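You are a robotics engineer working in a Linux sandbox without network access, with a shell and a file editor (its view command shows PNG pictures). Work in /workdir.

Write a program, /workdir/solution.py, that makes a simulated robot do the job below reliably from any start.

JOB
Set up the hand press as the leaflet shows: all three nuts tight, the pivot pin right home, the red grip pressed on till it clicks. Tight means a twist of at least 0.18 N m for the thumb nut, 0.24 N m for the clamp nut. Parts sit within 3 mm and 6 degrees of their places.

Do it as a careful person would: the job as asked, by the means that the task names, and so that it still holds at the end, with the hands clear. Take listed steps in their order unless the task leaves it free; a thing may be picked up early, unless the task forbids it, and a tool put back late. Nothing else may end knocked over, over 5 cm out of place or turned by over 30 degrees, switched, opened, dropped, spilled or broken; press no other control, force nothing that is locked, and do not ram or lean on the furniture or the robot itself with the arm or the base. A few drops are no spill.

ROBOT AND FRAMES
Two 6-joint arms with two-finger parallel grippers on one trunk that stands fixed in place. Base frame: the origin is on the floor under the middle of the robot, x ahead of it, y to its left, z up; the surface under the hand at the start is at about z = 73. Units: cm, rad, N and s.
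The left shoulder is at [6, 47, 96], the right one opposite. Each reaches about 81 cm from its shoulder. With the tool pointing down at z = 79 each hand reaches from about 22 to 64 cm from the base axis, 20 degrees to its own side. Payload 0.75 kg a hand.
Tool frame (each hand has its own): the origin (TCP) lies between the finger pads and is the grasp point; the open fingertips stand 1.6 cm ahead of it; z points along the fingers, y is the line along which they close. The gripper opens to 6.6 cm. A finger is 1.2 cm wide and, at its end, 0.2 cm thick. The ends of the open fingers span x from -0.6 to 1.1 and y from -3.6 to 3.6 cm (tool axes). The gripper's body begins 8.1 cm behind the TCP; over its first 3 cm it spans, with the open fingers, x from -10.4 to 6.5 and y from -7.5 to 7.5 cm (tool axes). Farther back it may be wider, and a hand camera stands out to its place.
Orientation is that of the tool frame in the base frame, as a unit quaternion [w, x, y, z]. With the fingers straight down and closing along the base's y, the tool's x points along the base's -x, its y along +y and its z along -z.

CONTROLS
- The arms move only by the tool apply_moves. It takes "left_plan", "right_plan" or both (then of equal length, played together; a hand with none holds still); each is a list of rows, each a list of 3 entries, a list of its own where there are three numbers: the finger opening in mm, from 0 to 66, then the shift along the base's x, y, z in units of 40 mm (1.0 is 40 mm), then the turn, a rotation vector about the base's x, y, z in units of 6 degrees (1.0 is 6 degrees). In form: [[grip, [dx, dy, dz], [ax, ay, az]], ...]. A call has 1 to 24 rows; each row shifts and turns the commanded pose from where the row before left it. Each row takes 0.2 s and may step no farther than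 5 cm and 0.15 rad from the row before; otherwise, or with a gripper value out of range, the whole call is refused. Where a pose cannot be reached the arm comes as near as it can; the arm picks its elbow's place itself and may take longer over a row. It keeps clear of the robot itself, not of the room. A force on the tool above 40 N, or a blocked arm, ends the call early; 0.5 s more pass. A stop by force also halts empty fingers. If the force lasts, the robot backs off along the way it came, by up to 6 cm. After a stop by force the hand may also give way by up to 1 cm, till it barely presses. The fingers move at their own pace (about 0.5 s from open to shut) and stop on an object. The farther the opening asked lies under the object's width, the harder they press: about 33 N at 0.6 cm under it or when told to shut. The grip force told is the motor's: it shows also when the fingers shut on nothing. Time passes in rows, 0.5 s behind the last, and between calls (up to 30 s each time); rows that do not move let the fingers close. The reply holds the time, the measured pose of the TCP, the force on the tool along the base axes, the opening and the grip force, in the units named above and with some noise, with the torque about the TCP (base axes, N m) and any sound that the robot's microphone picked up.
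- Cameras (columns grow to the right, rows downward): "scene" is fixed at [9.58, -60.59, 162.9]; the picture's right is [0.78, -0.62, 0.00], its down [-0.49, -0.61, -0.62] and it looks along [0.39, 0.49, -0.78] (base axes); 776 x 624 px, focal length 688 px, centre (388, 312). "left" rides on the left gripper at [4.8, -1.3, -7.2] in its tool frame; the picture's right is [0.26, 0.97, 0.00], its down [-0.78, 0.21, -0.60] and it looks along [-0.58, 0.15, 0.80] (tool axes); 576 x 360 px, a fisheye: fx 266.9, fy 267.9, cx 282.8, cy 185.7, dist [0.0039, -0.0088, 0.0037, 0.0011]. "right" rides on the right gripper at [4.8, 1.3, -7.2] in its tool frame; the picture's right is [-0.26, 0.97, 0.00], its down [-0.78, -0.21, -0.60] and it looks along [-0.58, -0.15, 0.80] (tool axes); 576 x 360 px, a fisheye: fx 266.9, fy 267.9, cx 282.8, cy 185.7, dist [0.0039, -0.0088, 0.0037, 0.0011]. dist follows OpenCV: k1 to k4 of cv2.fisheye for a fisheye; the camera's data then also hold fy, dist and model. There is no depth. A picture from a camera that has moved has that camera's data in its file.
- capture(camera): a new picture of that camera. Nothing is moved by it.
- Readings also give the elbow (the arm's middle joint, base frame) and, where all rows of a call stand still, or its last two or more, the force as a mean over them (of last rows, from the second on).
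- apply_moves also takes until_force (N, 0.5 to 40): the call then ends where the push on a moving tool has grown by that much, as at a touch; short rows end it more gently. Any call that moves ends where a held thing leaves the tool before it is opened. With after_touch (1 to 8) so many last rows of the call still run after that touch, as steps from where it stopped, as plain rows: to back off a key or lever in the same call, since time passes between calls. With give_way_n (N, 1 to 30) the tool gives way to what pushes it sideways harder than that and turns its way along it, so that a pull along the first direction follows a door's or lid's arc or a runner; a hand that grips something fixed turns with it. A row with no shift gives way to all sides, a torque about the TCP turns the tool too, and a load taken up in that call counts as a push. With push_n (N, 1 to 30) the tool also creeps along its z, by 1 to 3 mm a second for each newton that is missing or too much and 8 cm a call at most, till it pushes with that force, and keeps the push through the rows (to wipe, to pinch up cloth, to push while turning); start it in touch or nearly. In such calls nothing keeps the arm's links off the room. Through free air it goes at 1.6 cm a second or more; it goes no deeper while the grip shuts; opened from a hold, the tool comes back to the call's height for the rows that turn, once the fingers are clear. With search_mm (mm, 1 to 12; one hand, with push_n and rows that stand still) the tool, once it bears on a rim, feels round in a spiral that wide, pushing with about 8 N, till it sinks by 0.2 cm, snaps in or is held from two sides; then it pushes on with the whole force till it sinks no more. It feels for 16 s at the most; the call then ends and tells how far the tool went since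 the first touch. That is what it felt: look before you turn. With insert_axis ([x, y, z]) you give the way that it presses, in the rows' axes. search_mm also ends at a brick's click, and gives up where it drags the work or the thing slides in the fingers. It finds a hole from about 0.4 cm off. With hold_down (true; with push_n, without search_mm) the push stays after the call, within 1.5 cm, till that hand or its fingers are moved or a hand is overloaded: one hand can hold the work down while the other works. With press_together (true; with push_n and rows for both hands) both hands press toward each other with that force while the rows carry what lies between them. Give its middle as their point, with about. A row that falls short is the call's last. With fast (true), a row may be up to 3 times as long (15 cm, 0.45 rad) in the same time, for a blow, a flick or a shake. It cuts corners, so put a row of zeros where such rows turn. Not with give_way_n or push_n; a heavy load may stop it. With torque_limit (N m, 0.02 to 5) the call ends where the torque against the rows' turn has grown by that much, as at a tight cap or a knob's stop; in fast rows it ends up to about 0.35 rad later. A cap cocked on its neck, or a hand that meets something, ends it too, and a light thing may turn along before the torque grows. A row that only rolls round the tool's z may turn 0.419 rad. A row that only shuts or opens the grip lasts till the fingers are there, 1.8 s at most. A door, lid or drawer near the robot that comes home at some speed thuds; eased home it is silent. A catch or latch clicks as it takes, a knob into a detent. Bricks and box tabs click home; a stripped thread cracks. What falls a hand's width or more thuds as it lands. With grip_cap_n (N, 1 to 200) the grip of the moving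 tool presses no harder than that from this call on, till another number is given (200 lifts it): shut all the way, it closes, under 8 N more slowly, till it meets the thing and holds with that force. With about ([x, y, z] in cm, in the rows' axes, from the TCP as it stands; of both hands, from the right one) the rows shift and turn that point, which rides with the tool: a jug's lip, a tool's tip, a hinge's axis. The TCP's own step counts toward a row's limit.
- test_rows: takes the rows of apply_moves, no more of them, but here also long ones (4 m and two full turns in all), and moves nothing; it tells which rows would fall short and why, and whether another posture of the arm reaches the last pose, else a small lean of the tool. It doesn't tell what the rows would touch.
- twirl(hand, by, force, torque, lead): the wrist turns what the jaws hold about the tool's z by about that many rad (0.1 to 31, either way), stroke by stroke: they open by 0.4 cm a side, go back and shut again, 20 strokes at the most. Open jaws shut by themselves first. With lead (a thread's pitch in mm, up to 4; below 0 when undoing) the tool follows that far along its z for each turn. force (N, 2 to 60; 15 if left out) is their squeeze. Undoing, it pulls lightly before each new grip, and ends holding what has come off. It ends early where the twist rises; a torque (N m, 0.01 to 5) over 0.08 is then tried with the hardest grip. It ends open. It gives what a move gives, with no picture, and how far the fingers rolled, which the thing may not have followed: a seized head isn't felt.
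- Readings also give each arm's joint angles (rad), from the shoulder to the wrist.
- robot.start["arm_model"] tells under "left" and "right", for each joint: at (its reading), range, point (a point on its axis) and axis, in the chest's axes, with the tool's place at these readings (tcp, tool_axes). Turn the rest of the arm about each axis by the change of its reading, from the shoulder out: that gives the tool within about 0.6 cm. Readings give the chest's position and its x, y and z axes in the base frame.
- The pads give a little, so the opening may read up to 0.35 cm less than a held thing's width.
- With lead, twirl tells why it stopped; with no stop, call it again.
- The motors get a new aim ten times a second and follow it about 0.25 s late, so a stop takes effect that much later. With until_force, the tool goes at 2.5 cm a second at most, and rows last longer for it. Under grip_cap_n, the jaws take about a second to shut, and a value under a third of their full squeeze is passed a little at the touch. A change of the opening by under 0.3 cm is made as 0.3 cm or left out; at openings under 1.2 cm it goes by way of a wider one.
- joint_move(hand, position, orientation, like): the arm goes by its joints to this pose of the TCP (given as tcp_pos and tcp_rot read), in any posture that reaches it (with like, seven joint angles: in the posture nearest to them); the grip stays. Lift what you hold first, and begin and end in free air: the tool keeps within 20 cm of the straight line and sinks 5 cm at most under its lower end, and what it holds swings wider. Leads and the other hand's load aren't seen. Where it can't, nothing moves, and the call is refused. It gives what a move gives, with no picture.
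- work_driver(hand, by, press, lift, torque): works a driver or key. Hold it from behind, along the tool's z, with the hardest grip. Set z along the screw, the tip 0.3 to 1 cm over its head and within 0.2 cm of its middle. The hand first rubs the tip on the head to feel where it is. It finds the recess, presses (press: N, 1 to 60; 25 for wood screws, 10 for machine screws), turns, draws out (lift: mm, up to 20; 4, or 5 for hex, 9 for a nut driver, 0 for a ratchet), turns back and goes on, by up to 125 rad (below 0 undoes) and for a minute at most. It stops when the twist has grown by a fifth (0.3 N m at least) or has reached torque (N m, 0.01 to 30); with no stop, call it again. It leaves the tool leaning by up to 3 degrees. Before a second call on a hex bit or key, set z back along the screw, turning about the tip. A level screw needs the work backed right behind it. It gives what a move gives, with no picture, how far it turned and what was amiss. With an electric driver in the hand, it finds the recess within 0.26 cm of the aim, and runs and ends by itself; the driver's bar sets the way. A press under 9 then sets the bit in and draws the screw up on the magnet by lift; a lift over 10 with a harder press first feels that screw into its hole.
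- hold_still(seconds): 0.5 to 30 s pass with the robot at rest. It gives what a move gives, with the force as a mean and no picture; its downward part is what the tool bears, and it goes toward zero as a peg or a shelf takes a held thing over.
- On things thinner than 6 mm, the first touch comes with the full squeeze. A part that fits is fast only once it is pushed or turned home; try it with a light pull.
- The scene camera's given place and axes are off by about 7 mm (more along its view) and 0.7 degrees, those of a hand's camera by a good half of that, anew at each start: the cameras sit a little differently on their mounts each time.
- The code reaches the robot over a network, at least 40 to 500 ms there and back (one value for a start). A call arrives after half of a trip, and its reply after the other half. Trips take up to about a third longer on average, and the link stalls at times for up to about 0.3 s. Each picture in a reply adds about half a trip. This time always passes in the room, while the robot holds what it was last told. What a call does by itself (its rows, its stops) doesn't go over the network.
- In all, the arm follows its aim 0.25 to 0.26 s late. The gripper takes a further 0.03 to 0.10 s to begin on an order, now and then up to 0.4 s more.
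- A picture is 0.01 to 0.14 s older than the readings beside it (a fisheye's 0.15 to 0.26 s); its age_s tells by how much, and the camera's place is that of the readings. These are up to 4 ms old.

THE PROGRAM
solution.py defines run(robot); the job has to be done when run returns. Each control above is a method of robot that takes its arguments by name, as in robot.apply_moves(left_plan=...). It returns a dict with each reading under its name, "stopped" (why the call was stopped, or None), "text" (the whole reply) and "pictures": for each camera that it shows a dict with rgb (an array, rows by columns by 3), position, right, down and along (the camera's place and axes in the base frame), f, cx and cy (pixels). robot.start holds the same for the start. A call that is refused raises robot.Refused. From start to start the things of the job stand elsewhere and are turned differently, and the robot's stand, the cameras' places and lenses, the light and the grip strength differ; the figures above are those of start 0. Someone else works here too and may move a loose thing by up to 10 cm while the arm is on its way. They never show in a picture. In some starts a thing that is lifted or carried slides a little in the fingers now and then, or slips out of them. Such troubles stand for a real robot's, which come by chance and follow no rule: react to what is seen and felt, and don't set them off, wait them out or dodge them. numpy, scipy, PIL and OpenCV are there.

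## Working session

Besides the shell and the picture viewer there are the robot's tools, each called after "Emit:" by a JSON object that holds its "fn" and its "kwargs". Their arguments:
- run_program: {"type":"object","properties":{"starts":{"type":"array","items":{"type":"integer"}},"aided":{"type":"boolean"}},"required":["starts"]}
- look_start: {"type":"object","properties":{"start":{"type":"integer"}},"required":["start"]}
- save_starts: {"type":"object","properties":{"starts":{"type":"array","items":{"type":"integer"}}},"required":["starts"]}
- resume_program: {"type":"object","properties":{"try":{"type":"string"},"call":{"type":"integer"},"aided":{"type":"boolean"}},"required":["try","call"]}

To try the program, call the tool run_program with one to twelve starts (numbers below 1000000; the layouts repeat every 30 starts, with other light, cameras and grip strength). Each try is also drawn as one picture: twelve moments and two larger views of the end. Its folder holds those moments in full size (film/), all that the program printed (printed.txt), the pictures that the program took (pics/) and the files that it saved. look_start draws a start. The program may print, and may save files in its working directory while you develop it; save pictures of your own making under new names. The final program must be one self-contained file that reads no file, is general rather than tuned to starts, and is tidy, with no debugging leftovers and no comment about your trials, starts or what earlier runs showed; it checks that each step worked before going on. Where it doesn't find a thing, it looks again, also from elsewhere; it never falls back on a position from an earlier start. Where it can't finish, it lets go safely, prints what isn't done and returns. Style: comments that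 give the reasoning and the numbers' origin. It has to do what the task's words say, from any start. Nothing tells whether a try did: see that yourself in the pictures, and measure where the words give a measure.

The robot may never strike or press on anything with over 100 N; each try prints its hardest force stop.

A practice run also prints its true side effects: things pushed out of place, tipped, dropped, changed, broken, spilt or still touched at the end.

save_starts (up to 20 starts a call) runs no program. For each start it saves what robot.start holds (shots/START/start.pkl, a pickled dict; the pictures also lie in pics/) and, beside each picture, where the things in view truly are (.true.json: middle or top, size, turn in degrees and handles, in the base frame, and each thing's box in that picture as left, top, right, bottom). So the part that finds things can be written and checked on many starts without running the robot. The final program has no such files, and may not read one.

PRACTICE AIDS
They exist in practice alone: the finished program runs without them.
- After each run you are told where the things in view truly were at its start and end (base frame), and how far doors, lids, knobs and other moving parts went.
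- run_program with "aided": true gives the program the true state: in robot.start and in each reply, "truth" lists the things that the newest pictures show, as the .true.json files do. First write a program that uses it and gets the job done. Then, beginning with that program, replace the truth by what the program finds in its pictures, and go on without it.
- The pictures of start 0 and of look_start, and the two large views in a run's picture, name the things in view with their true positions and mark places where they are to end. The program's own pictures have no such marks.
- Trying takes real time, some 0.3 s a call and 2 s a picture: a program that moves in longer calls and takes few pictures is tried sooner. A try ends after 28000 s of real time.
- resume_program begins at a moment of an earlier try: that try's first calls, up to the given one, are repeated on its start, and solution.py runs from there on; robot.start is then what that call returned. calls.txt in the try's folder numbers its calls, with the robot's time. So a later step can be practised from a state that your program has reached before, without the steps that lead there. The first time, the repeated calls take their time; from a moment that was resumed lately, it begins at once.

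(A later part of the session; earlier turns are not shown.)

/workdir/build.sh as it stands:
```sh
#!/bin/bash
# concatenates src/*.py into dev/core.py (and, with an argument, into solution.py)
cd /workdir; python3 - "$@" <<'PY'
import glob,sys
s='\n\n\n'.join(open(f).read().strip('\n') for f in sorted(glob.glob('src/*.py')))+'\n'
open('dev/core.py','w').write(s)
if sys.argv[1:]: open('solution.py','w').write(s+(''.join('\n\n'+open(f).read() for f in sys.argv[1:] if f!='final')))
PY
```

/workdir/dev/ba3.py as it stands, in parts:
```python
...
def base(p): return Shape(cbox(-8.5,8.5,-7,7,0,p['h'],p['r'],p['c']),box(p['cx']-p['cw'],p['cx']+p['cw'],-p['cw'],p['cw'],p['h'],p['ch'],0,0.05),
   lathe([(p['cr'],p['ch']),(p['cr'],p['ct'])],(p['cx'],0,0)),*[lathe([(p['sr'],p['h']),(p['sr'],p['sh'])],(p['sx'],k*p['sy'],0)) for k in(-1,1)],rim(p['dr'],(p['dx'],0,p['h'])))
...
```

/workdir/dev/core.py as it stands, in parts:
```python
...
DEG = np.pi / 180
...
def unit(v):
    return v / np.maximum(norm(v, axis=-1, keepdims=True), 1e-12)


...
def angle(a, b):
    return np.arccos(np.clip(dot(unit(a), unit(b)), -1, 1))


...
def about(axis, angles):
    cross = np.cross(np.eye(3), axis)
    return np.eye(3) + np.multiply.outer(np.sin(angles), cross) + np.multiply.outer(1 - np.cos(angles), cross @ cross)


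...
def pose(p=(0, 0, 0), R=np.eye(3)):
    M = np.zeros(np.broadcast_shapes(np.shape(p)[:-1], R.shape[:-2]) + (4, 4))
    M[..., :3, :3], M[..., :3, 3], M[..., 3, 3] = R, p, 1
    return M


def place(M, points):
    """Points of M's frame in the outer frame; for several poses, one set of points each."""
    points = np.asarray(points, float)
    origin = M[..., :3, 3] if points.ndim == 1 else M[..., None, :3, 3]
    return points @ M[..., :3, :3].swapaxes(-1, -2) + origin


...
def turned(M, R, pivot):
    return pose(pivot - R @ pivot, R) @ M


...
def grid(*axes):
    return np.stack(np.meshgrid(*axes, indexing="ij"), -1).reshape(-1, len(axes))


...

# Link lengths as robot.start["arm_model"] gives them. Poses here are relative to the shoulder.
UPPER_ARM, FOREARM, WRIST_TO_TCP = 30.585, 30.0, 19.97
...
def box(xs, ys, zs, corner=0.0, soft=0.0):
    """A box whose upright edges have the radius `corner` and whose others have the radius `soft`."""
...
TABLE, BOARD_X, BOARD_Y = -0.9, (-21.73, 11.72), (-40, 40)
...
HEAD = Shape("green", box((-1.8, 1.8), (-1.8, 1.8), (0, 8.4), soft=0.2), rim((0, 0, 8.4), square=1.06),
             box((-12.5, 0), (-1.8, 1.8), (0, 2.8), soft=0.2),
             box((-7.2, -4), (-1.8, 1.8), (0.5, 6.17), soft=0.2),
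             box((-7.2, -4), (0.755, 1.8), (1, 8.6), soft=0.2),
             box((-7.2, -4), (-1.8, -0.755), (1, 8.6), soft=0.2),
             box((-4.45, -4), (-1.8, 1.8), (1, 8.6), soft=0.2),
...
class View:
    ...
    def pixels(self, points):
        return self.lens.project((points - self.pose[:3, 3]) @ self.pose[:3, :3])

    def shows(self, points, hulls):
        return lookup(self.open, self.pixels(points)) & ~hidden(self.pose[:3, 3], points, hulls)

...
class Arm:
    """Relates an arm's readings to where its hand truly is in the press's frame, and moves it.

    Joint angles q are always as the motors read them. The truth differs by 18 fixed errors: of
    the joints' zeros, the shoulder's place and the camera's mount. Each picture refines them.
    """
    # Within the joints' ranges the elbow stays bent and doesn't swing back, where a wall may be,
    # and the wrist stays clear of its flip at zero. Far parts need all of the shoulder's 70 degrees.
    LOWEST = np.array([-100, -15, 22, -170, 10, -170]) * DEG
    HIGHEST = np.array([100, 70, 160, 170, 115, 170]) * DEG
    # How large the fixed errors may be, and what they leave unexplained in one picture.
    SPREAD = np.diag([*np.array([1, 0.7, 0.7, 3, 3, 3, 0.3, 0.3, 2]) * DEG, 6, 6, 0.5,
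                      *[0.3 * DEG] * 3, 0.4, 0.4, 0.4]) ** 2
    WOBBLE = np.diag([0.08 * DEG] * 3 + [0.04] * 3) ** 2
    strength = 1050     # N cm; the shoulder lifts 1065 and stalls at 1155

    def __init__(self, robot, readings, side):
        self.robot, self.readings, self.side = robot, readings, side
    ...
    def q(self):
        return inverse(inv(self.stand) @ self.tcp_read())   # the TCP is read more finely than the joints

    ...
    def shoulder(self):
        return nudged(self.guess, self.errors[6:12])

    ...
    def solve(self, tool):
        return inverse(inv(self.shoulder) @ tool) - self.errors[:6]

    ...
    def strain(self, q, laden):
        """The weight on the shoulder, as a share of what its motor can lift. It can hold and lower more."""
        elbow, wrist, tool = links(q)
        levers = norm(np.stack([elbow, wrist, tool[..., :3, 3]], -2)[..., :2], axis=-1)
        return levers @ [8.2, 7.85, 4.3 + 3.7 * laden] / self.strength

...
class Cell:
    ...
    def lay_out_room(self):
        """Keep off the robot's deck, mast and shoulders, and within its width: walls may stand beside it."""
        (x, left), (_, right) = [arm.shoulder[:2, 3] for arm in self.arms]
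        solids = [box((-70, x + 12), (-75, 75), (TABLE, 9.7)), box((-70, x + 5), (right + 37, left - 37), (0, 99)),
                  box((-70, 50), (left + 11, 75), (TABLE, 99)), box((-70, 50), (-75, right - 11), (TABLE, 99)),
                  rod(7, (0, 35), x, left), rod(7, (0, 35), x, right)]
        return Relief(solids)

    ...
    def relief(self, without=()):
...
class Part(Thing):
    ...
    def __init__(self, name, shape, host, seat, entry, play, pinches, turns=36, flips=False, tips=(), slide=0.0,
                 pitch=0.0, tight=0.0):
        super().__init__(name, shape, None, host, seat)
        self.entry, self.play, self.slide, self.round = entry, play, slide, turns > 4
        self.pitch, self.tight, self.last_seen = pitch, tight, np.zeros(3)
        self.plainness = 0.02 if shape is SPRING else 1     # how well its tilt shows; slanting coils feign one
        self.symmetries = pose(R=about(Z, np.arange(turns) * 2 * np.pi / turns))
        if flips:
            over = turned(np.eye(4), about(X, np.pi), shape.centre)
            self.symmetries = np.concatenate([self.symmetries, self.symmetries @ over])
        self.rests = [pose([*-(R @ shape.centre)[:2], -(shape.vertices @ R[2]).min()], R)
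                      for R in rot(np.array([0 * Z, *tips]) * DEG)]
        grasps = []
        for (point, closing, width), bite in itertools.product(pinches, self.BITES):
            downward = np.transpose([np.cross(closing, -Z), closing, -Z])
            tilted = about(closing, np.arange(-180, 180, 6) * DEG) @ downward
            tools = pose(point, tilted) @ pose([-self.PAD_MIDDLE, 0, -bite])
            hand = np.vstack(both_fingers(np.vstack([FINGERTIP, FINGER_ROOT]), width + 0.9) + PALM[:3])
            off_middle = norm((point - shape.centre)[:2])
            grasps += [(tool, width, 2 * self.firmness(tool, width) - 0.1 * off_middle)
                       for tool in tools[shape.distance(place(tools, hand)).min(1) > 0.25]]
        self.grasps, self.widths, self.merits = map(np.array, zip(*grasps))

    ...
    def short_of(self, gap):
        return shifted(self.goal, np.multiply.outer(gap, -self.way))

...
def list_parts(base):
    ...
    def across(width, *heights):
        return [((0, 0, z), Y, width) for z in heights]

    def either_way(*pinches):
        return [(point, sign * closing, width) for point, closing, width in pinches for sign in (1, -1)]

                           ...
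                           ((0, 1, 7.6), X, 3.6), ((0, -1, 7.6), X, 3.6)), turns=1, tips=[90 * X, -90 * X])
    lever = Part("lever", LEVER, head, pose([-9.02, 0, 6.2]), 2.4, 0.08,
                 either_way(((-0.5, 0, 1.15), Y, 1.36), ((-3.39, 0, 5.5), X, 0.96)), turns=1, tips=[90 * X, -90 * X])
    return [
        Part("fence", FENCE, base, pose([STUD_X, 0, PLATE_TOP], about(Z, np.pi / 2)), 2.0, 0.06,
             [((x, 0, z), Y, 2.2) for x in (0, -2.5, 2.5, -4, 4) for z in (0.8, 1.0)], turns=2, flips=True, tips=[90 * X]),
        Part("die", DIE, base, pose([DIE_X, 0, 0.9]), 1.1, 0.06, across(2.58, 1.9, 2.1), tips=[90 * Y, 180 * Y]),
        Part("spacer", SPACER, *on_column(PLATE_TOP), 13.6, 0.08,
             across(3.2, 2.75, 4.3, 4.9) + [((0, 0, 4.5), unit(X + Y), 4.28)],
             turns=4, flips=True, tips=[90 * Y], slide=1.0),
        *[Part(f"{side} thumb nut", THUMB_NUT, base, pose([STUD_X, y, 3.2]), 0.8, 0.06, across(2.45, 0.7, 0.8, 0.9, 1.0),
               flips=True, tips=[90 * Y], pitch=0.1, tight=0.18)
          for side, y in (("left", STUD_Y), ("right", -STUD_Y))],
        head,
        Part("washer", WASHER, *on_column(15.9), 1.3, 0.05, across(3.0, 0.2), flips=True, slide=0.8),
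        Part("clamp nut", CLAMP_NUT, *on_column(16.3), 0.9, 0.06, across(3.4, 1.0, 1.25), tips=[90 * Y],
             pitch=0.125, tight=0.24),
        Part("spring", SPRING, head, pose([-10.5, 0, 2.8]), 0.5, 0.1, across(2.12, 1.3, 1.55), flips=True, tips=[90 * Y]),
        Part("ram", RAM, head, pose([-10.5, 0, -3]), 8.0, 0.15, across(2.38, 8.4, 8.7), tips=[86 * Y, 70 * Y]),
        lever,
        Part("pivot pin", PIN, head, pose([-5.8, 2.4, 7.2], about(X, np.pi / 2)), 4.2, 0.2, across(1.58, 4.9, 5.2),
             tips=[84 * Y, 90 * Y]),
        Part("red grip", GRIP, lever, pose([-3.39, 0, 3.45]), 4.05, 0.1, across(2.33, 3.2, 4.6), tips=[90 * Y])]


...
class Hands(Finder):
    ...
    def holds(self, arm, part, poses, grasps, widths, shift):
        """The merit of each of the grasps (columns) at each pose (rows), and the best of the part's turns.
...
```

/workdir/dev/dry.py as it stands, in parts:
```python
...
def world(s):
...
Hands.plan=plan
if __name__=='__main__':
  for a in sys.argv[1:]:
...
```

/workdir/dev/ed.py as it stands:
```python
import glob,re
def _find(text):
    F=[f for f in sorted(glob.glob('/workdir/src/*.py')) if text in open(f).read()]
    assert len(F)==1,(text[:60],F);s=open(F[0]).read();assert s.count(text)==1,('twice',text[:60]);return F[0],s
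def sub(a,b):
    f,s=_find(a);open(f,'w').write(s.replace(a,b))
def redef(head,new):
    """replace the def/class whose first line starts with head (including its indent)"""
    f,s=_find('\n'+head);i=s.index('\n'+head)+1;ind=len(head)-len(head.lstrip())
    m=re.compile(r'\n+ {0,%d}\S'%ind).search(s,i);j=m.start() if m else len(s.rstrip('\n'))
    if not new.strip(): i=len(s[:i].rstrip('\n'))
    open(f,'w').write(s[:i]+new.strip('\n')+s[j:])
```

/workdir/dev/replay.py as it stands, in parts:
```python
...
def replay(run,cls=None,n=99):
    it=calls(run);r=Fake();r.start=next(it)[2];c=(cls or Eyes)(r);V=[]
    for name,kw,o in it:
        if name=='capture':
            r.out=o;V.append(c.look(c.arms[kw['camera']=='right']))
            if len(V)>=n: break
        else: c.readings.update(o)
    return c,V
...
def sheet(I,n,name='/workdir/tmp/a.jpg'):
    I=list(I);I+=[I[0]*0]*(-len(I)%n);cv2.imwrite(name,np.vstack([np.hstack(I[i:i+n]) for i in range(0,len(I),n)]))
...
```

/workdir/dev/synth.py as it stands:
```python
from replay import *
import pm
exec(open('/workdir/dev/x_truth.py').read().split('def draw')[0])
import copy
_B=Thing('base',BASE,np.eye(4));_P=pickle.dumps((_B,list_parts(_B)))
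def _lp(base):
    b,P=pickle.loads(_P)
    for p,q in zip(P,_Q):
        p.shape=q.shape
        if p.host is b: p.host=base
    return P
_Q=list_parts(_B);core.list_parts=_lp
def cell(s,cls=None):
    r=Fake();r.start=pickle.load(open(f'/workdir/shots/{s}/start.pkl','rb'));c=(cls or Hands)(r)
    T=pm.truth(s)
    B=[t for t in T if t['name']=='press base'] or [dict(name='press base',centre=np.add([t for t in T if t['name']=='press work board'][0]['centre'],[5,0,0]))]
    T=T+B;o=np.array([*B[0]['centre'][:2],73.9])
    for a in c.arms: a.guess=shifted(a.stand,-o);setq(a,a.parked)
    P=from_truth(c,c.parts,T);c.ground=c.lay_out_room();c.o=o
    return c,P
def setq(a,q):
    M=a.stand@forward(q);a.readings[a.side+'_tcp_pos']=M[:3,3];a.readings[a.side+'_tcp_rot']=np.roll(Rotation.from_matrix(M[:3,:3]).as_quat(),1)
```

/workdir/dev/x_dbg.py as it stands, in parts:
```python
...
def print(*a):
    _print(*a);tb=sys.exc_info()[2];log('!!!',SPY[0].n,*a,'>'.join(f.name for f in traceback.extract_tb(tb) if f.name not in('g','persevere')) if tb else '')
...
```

```bash
cd /workdir; cat > dev/why.py <<'E'
from dry import *
def show(c,p,M,shift,tag):
    for a in c.arms:
        m,t=c.holds(a,p,M[None],p.grasps,p.widths,shift);g=np.flatnonzero(np.isfinite(m[0]))
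        if not len(g): continue
        T=M@p.symmetries[t[0,g]]@p.grasps[g];q=a.solve(T)
        print(' ',tag,a.side[0],'n',len(g),'w',set(p.widths[g].tolist()),'own tilt',sorted(set(np.round(angle(p.grasps[g][:,:3,2],-Z)/DEG*np.sign(p.grasps[g][:,2,0])).astype(int).tolist())),'J3',(q[:,2]/DEG).max().round(),'J2',(q[:,1]/DEG).min().round(),'merit %.1f'%(m[0,g]+p.merits[g]).max(),'strain %.2f'%a.strain(q,p.shape is HEAD).min())
def upto(s,name):
    c,P=world(s)
    for p in c.parts:
        if name in p.name: return c,p
        p.pose,p.fitted=p.goal,True
def pic(c):
    h=c.relief().height[190:500,125:625];return cv2.applyColorMap(np.uint8(np.sqrt((h+.9).clip(0,16)/16)*255),cv2.COLORMAP_TURBO)[::-1,::-1].copy()
if __name__=='__main__':
  I=[]
  for a in sys.argv[1:]:
    s,n=a.split(':');c,p=upto(int(s),n);print(a,place(p.pose,p.shape.centre),p.pose[:3,2],'shoulders',[x.shoulder[:2,3].round().tolist() for x in c.arms])
    show(c,p,p.pose,c.LIFT,'pick');show(c,p,p.short_of(p.slide),(p.slide-p.standoff)*p.way,'last')
    I.append(cv2.putText(pic(c),a,(5,20),0,.7,(255,255,255),2))
  sheet(I,3)
E
./py why.py 5:spacer 8:spacer 9:spacer 13:spacer 28:spacer 5:spring 15:spring 1:fence 7:fence 0:head 1:head 8:head
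```

```text
5:spacer [16.11 10.35  0.7 ] [-0.87 -0.49  0.  ] shoulders [[-44.0, 44.0], [-45.0, -50.0]]
  last l n 173 w {3.2, 4.28} own tilt [-138, -132, -126, -120, -84, -78, -72, -66, -60, -54, -48, -42, -36, 42, 48, 54, 60, 66, 108, 114, 120, 126, 132, 138] J3 69.0 J2 48.0 merit 3.1 strain 0.87
  last r n 10 w {4.28} own tilt [-48, -42, 132, 138] J3 59.0 J2 56.0 merit 3.0 strain 0.92
8:spacer [14.36  3.35  1.85] [-0.  0.  1.] shoulders [[-44.0, 54.0], [-45.0, -39.0]]
  last l n 7 w {4.28} own tilt [-54, -48, 132] J3 53.0 J2 60.0 merit 2.1 strain 0.95
  last r n 209 w {3.2, 4.28} own tilt [-132, -126, -120, -90, -84, -78, -72, -66, -60, -54, -48, -42, -36, -30, 42, 48, 54, 60, 66, 96, 102, 108, 114, 120, 126, 132, 138, 144] J3 89.0 J2 43.0 merit 3.3 strain 0.81
9:spacer [11.6   1.5   2.75] [0. 0. 1.] shoulders [[-44.0, 44.0], [-44.0, -50.0]]
  last l n 135 w {3.2, 4.28} own tilt [-132, -126, -120, -72, -66, -60, -54, -48, -42, -36, 42, 48, 54, 60, 114, 120, 126, 132, 138] J3 74.0 J2 49.0 merit 3.1 strain 0.87
  last r n 13 w {3.2, 4.28} own tilt [-66, -60, -48, -42, 60, 132, 138] J3 61.0 J2 54.0 merit 2.9 strain 0.91
13:spacer [16.71 11.52  0.7 ] [-0.99  0.15  0.  ] shoulders [[-44.0, 45.0], [-44.0, -50.0]]
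  last l n 155 w {3.2, 4.28} own tilt [-132, -126, -120, -72, -66, -60, -54, -48, -42, -36, 42, 48, 54, 60, 66, 114, 120, 126, 132, 138] J3 73.0 J2 49.0 merit 3.1 strain 0.87
  last r n 10 w {4.28} own tilt [-48, -42, 132, 138] J3 60.0 J2 55.0 merit 2.9 strain 0.92
28:spacer [17.15 12.52  0.7 ] [-0.95 -0.31  0.  ] shoulders [[-44.0, 44.0], [-44.0, -50.0]]
  last l n 173 w {3.2, 4.28} own tilt [-138, -132, -126, -120, -78, -72, -66, -60, -54, -48, -42, -36, 42, 48, 54, 60, 66, 108, 114, 120, 126, 132, 138] J3 74.0 J2 49.0 merit 3.1 strain 0.87
  last r n 13 w {3.2, 4.28} own tilt [-66, -60, -48, -42, 60, 132, 138] J3 61.0 J2 54.0 merit 2.9 strain 0.91
5:spring [  8.26 -10.1    1.1 ] [-0.  0.  1.] shoulders [[-44.0, 44.0], [-45.0, -50.0]]
  last l n 37 w {2.12} own tilt [-90, -84, -78, -72, -66, -60, -54, -48, -42, -36, -30, -24, -18, -12, -6, 12, 18, 24, 30, 36, 42, 48, 54, 60, 66, 72, 78, 84] J3 109.0 J2 33.0 merit 2.9 strain 0.71
  last r n 31 w {2.12} own tilt [-90, -84, -78, -72, -66, -60, -54, -48, -42, -36, -30, -24, -18, 18, 24, 30, 36, 42, 48, 54, 60, 66, 72, 78, 84] J3 98.0 J2 40.0 merit 2.9 strain 0.78
15:spring [13.73 -1.46  0.16] [ 1.   -0.01  0.  ] shoulders [[-39.0, 45.0], [-39.0, -50.0]]
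  last l n 38 w {2.12} own tilt [-90, -84, -78, -72, -66, -60, -54, -48, -42, -36, -30, -24, -18, -12, -6, 0, 6, 12, 18, 24, 30, 36, 42, 48, 54, 60, 66, 72, 78] J3 116.0 J2 29.0 merit 3.0 strain 0.67
  last r n 35 w {2.12} own tilt [-90, -84, -78, -72, -66, -60, -54, -48, -42, -36, -30, -24, -18, -12, -6, 12, 18, 24, 30, 36, 42, 48, 54, 60, 66, 72, 78, 84] J3 105.0 J2 35.0 merit 2.9 strain 0.74
1:fence [-23.61  12.55  -0.3 ] [-0. -0.  1.] shoulders [[-45.0, 45.0], [-45.0, -49.0]]
  last l n 36 w {2.2} own tilt [-60, -54, -48, -42, -36, -30, -24, -18, -12, -6, 6, 12, 18, 24, 30, 36, 42, 48] J3 74.0 J2 51.0 merit 3.1 strain 0.84
  last r n 42 w {2.2} own tilt [-66, -60, -54, -48, -42, -36, -30, -24, -18, -12, 12, 18, 24, 30, 36, 42, 48] J3 75.0 J2 54.0 merit 3.0 strain 0.86
7:fence [-22.44 -17.58   0.32] [-0.24 -0.    0.97] shoulders [[-39.0, 50.0], [-40.0, -45.0]]
  last l n 37 w {2.2} own tilt [-60, -54, -48, -42, -36, -30, -24, -18, -12, -6, 6, 12, 18, 24, 30, 36] J3 88.0 J2 47.0 merit 3.0 strain 0.80
  last r n 53 w {2.2} own tilt [-66, -60, -54, -48, -42, -36, -30, -24, -18, -12, -6, 0, 6, 12, 18, 24, 30, 36, 42, 48] J3 95.0 J2 43.0 merit 3.1 strain 0.76
0:head [ 3.2 23.1  4.3] [0. 0. 1.] shoulders [[-44.0, 54.0], [-44.0, -40.0]]
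  pick l n 212 w {3.2, 3.6} own tilt [-90, -84, -78, -72, -66, -60, -54, -48, -42, -36, -30, -24, -18, -12, -6, 0, 6, 12, 18, 24, 30, 36, 42, 48, 54, 60, 66] J3 113.0 J2 31.0 merit 3.0 strain 0.86
  last l n 34 w {3.2} own tilt [-90, -84, -78, -72, -66, -60, -54, 48, 54, 60, 66, 72, 78, 84] J3 59.0 J2 57.0 merit 1.8 strain 1.16
  last r n 154 w {3.2, 3.6} own tilt [-90, -84, -78, -72, -66, -60, -54, -48, -42, -36, -30, -24, -18, 24, 30, 36, 42, 48, 54, 60, 66, 72, 78, 84, 90] J3 90.0 J2 38.0 merit 2.9 strain 0.99
1:head [15.82 14.19  3.95] [0.1 0.  1. ] shoulders [[-45.0, 45.0], [-45.0, -49.0]]
  pick l n 76 w {3.6} own tilt [-84, -78, -72, -66, -60, -54, -48, -42, -36, 36, 42, 48, 54, 60, 72] J3 70.0 J2 58.0 merit -0.9 strain 1.12
  last l n 131 w {3.2, 3.6} own tilt [-90, -84, -78, -72, -66, -60, -54, -48, -42, -36, 36, 42, 48, 54, 60, 66, 72, 78, 84, 90] J3 77.0 J2 46.0 merit 2.6 strain 1.06
  last r n 112 w {3.2, 3.6} own tilt [-90, -84, -78, -72, -66, -60, -54, -48, 48, 54, 60, 66, 72, 78, 84, 90] J3 71.0 J2 49.0 merit 2.3 strain 1.10
8:head [ 0.9  34.88  4.3 ] [-0. -0.  1.] shoulders [[-44.0, 54.0], [-45.0, -39.0]]
  pick l n 245 w {3.2, 3.6} own tilt [-84, -78, -72, -66, -60, -54, -48, -42, -36, -30, -24, -18, -12, -6, 0, 6, 12, 18, 24, 30, 36, 42, 48, 54, 60, 66] J3 122.0 J2 30.0 merit 3.4 strain 0.78
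  last l n 34 w {3.2} own tilt [-90, -84, -78, -72, -66, -60, -54, 48, 54, 60, 66, 72, 78, 84] J3 61.0 J2 56.0 merit 1.8 strain 1.16
  last r n 152 w {3.2, 3.6} own tilt [-90, -84, -78, -72, -66, -60, -54, -48, -42, -36, -30, -24, -18, 30, 36, 42, 48, 54, 60, 66, 72, 78, 84, 90] J3 91.0 J2 38.0 merit 2.9 strain 0.99
```

View /workdir/tmp/a.jpg

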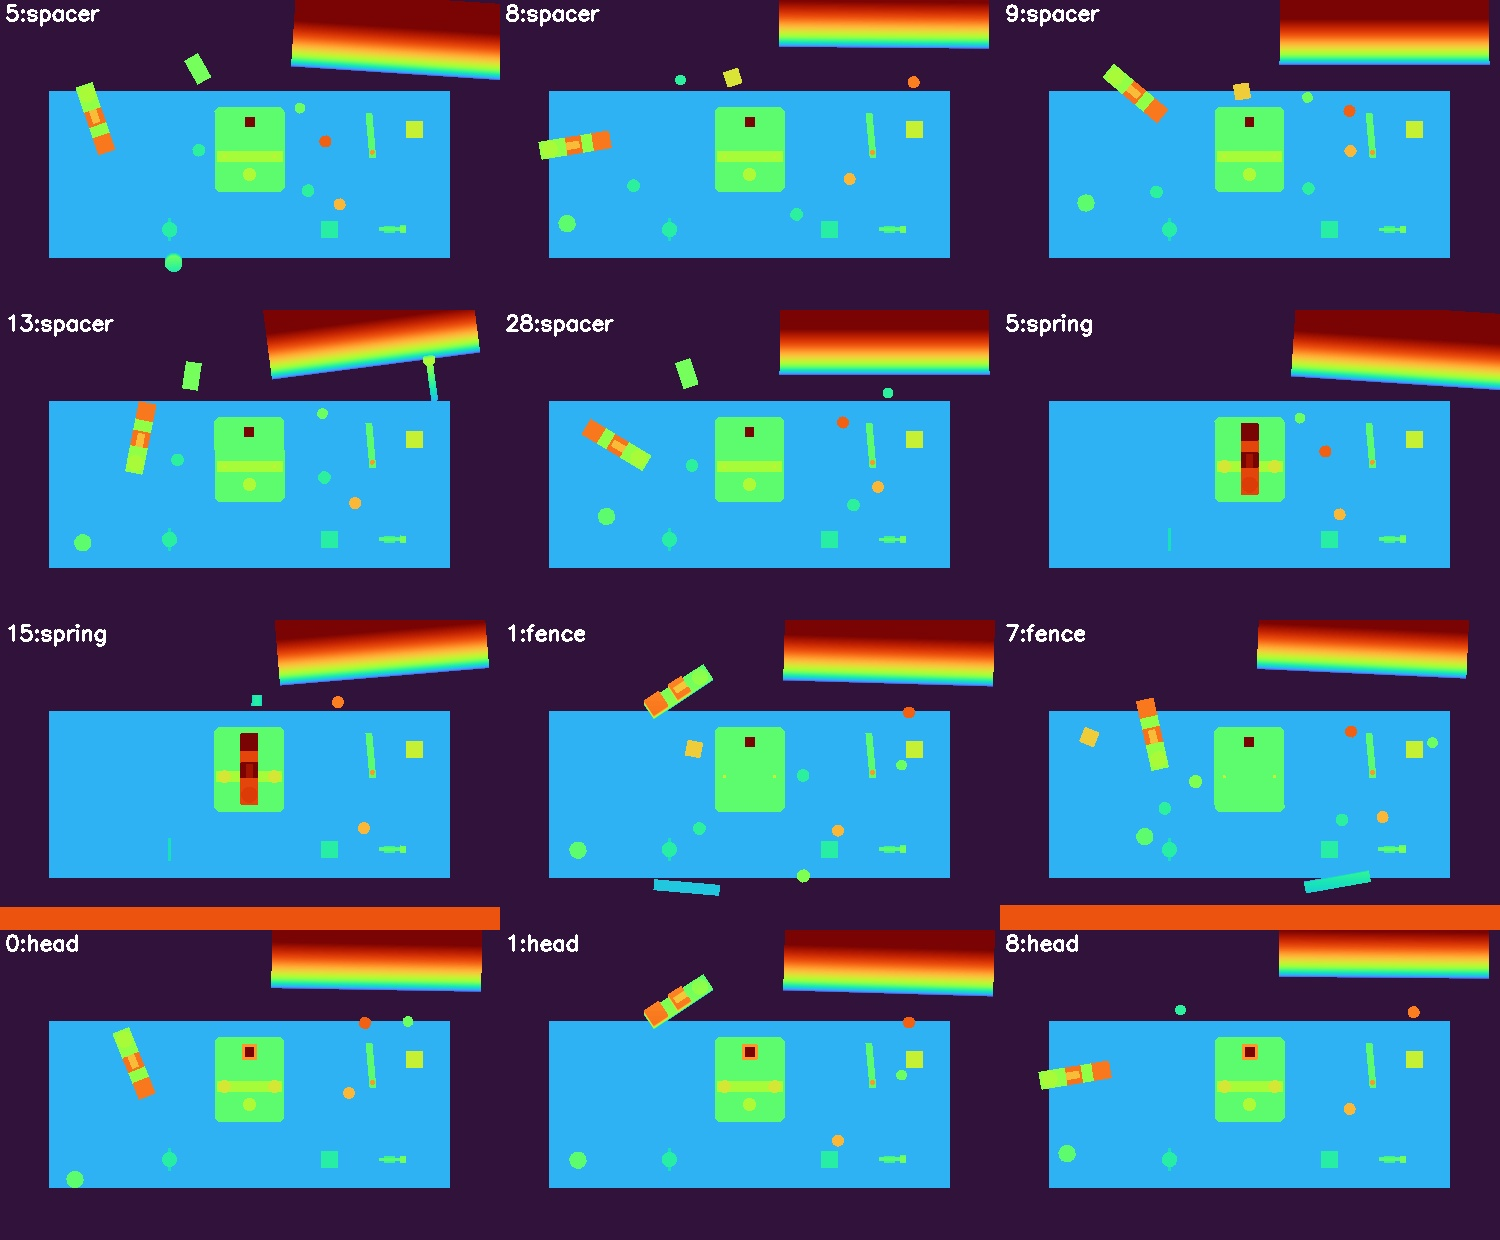

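```bash
cd /workdir; cat > /tmp/a.py <<'E'
from replay import *
c,V=replay('041_start67',Finder,30)
pickle.dump((V,c.base.pose,[(a.errors,a.covariance,a.sightings) for a in c.arms],[]),open('/workdir/tmp/v67.pkl','wb'))
print([a.shoulder[:3,3] for a in c.arms]);print([(np.round(np.array(j['range'])/DEG)).tolist() for j in c.robot.start['arm_model']['left']['joints']] if 'joints' in c.robot.start['arm_model']['left'] else c.robot.start['arm_model']['left'])
x=c.arms[0].shoulder[0,3]+12
E=grid([x],np.arange(-45,45,1.),[9.7]);I=[]
for v in sorted(V,key=lambda v:-v.shows(E,[]).sum()/(1+abs(v.pose[2,3])/20))[:6]:
    im=v.rgb[...,::-1].copy();im=np.uint8((im/255.)**.6*255);print(v.pose[:3,3])
    for u in v.pixels(E): cv2.circle(im,tuple(u.astype(int).tolist()),1,(255,0,255),-1)
    I.append(im)
sheet(I,2)
E
./py /tmp/a.py | cut -c1-600
```

```text
[array([-39.02,  49.6 ,  22.03]), array([-39.66, -44.57,  22.12])]
{'at': [0.77004, 0.38485, 0.0, 1.36415, 0.00209, 1.40674, 0.76864], 'range': [[-3.05433, 3.05433], [-1.81514, 1.22173], [0.0, 0.0], [0.03491, 3.10669], [-3.05433, 3.05433], [-1.8326, 2.19911], [-3.05433, 3.05433]], 'point': [[6.0, 47.0, -4.8], [6.0, 47.0, 0.0], [6.0, 47.0, 0.0], [18.05, 35.32, 25.57], [32.18, 21.61, 22.02], [39.24, 14.76, 20.25], [39.12, 14.85, 9.78]], 'axis': [[0.0, 0.0, -1.0], [0.6962, 0.7179, 0.0], [0.0, 0.0, 0.0], [0.6962, 0.7179, 0.0], [-0.7065, 0.6852, 0.1772], [0.6959, 0.7181, -0.002], [0.0115, -0.0084, 0.9999]], 'slides': [False, False, False, False, False, False, Fals
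[-29.77 -16.23  29.75]
[ 15.95 -28.62  24.31]
[-27.99 -17.65  27.57]
[-8.19 17.75 40.16]
[-22.86  34.85  27.69]
[ -8.62 -33.15  36.8 ]
```

View /workdir/tmp/a.jpg

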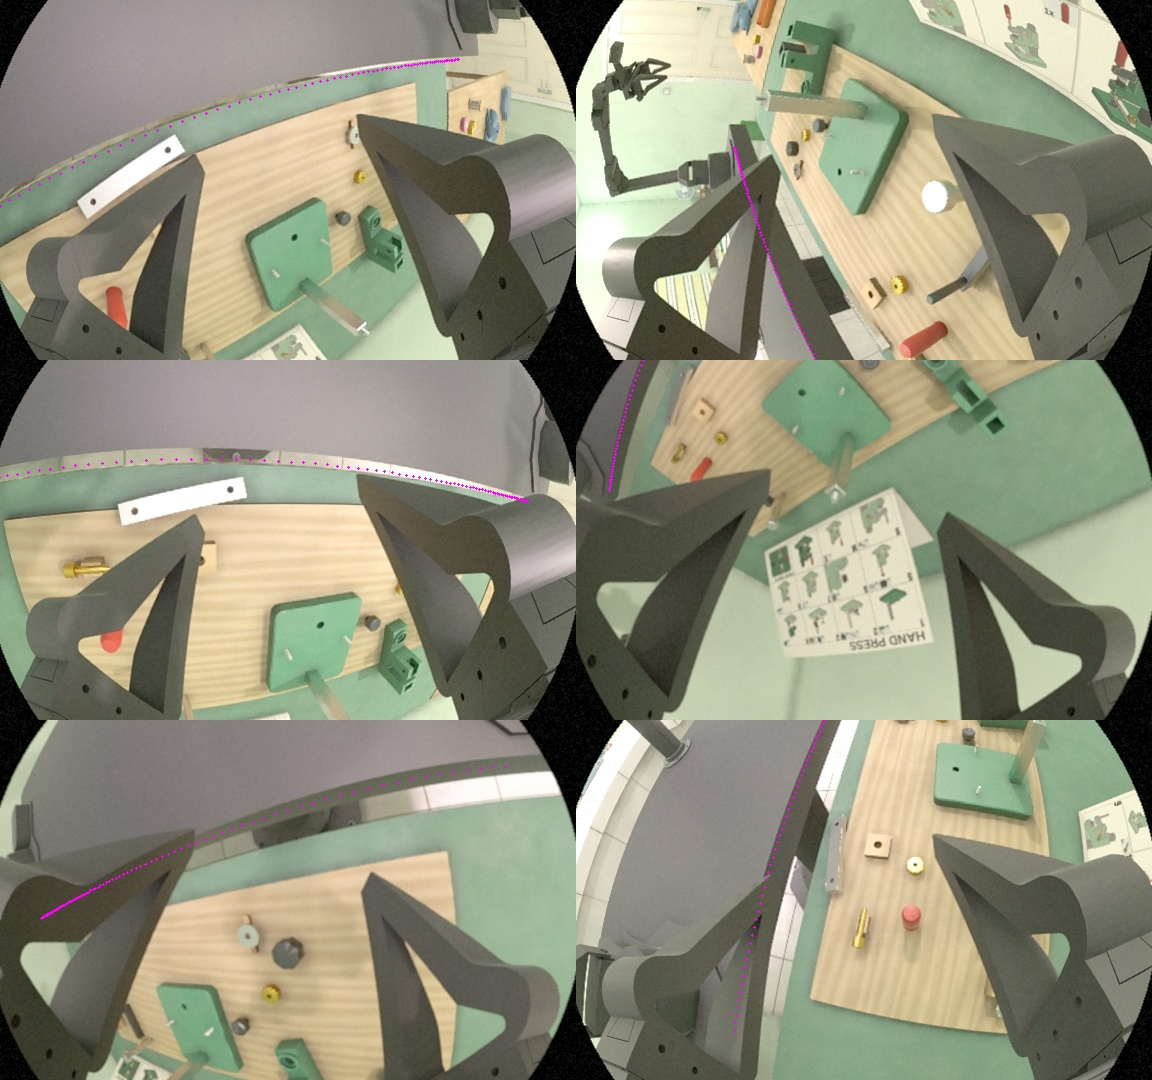

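```bash
cd /workdir; cat > /tmp/e.py <<'E'
from ed import *
sub('''            downward = np.transpose([np.cross(closing, -Z), closing, -Z])
''','''            approach = -X if closing[2] else -Z
            downward = np.transpose([np.cross(closing, approach), closing, approach])
''')
sub("across(3.2, 2.75, 4.3, 4.9) + [((0, 0, 4.5), unit(X + Y), 4.28)],","""across(3.2, 2.75, 4.3, 4.9) + [((0, 0, 4.5), unit(X + Y), 4.28)]
             + either_way(((0.9, 0, 4.3), Y, 3.2), ((0.9, 0, 2.75), Z, 5.5)),""")
sub("across(2.12, 1.3, 1.55), flips=True, tips=[90 * Y]),","""across(2.12, 1.3, 1.55) + [((0, 0, 1.1), Z, 2.2)],
             flips=True, tips=[90 * Y]),""")
sub("box((-70, x + 12), (-75, 75), (TABLE, 9.7))","box((-70, x + 11.5), (-75, 75), (TABLE, 9.7))")
sub("""        (x, left), (_, right) = [arm.shoulder[:2, 3] for arm in self.arms]
""","""        xs, (left, right) = np.transpose([arm.shoulder[:2, 3] for arm in self.arms])
        x = xs.mean()
""")
sub("LOWEST = np.array([-100, -15, 22, -170, 10, -170]) * DEG","LOWEST = np.array([-100, -15, 22, -172, 10, -172]) * DEG")
sub("HIGHEST = np.array([100, 70, 160, 170, 115, 170]) * DEG","HIGHEST = np.array([100, 70, 160, 172, 115, 172]) * DEG")
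E
./py /tmp/e.py; ./build.sh; cat > /tmp/a.py <<'E'
from why import *
def pick(c,p,gone=(),M=None):
    keep=c.things;c.things=[t for t in keep if t not in gone or t is p]
    m=np.array([c.holds(a,p,(p.pose if M is None else M)[None],p.grasps,p.widths,c.LIFT)[0][0] for a in c.arms]);c.things=keep
    return '%d(%.1f)'%(np.isfinite(m).sum(),m.max()) if np.isfinite(m).any() else '-'
for s in map(int,sys.argv[1:]):
    c,P=world(s)
    for p in c.parts:
        a=pick(c,p)
        if a=='-' or int(a.split('(')[0])<5 or '(-' in a:
            print(s,p.name,place(p.pose,p.shape.centre).round(1),a,'no loose',pick(c,p,[x for x in c.parts if not x.fitted]),'bare',pick(c,p,c.parts),'no base',pick(c,p,c.parts+c.landmarks[2:]),
                  'skew',[pick(c,p,(),turned(p.pose,about(Z,k*DEG),place(p.pose,p.shape.centre))) for k in (-24,-12,12,24)] if a=='-' else '')
        p.pose,p.fitted=p.goal,True
E
(./py /tmp/a.py $(seq 0 14) > /tmp/o1 2>&1 & ./py /tmp/a.py $(seq 15 29) > /tmp/o2 2>&1; wait; cat /tmp/o1 /tmp/o2)
```

```text
1 fence [-23.6  12.5  -0.3] - no loose - bare - no base - skew ['31(1.5)', '37(1.1)', '9(1.1)', '31(1.1)']
1 head [15.8 14.2  3.9] 76(-2.7) no loose 76(-2.7) bare 79(-2.7) no base 82(-2.7) skew 
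5 spring [  8.3 -10.1   1.1] - no loose 47(1.3) bare 47(1.3) no base 47(1.3) skew ['-', '-', '-', '-']
7 fence [-22.4 -17.6   0.3] - no loose - bare - no base - skew ['-', '-', '-', '3(1.5)']
8 spacer [14.4  3.3  1.8] - no loose - bare - no base 62(0.8) skew ['-', '-', '-', '-']
9 spacer [11.6  1.5  2.8] - no loose - bare - no base 12(1.0) skew ['-', '-', '31(1.0)', '18(0.7)']
12 head [ 9.1 23.8  4.3] 128(-2.1) no loose 128(-2.1) bare 128(-2.1) no base 128(-2.1) skew 
13 spacer [16.7 11.5  0.7] - no loose 114(1.1) bare 114(1.1) no base 114(1.1) skew ['-', '11(0.8)', '-', '-']
15 spring [13.7 -1.5  0.2] - no loose - bare - no base - skew ['-', '-', '-', '-']
24 spacer [17.6  9.2  0.7] - no loose - bare - no base - skew ['64(1.1)', '35(0.9)', '-', '4(0.5)']
24 spring [  5.2 -28.6   1.1] 4(1.0) no loose 81(1.6) bare 81(1.6) no base 81(1.6) skew 
25 spring [11.7 -1.2  1.1] - no loose - bare - no base 17(0.7) skew ['-', '-', '-', '-']
26 spacer [11.1 21.3  2.8] 4(1.2) no loose 392(1.5) bare 392(1.5) no base 392(1.5) skew 
28 spacer [17.2 12.5  0.7] - no loose - bare - no base - skew ['105(1.2)', '51(1.0)', '32(0.8)', '70(1.1)']
```

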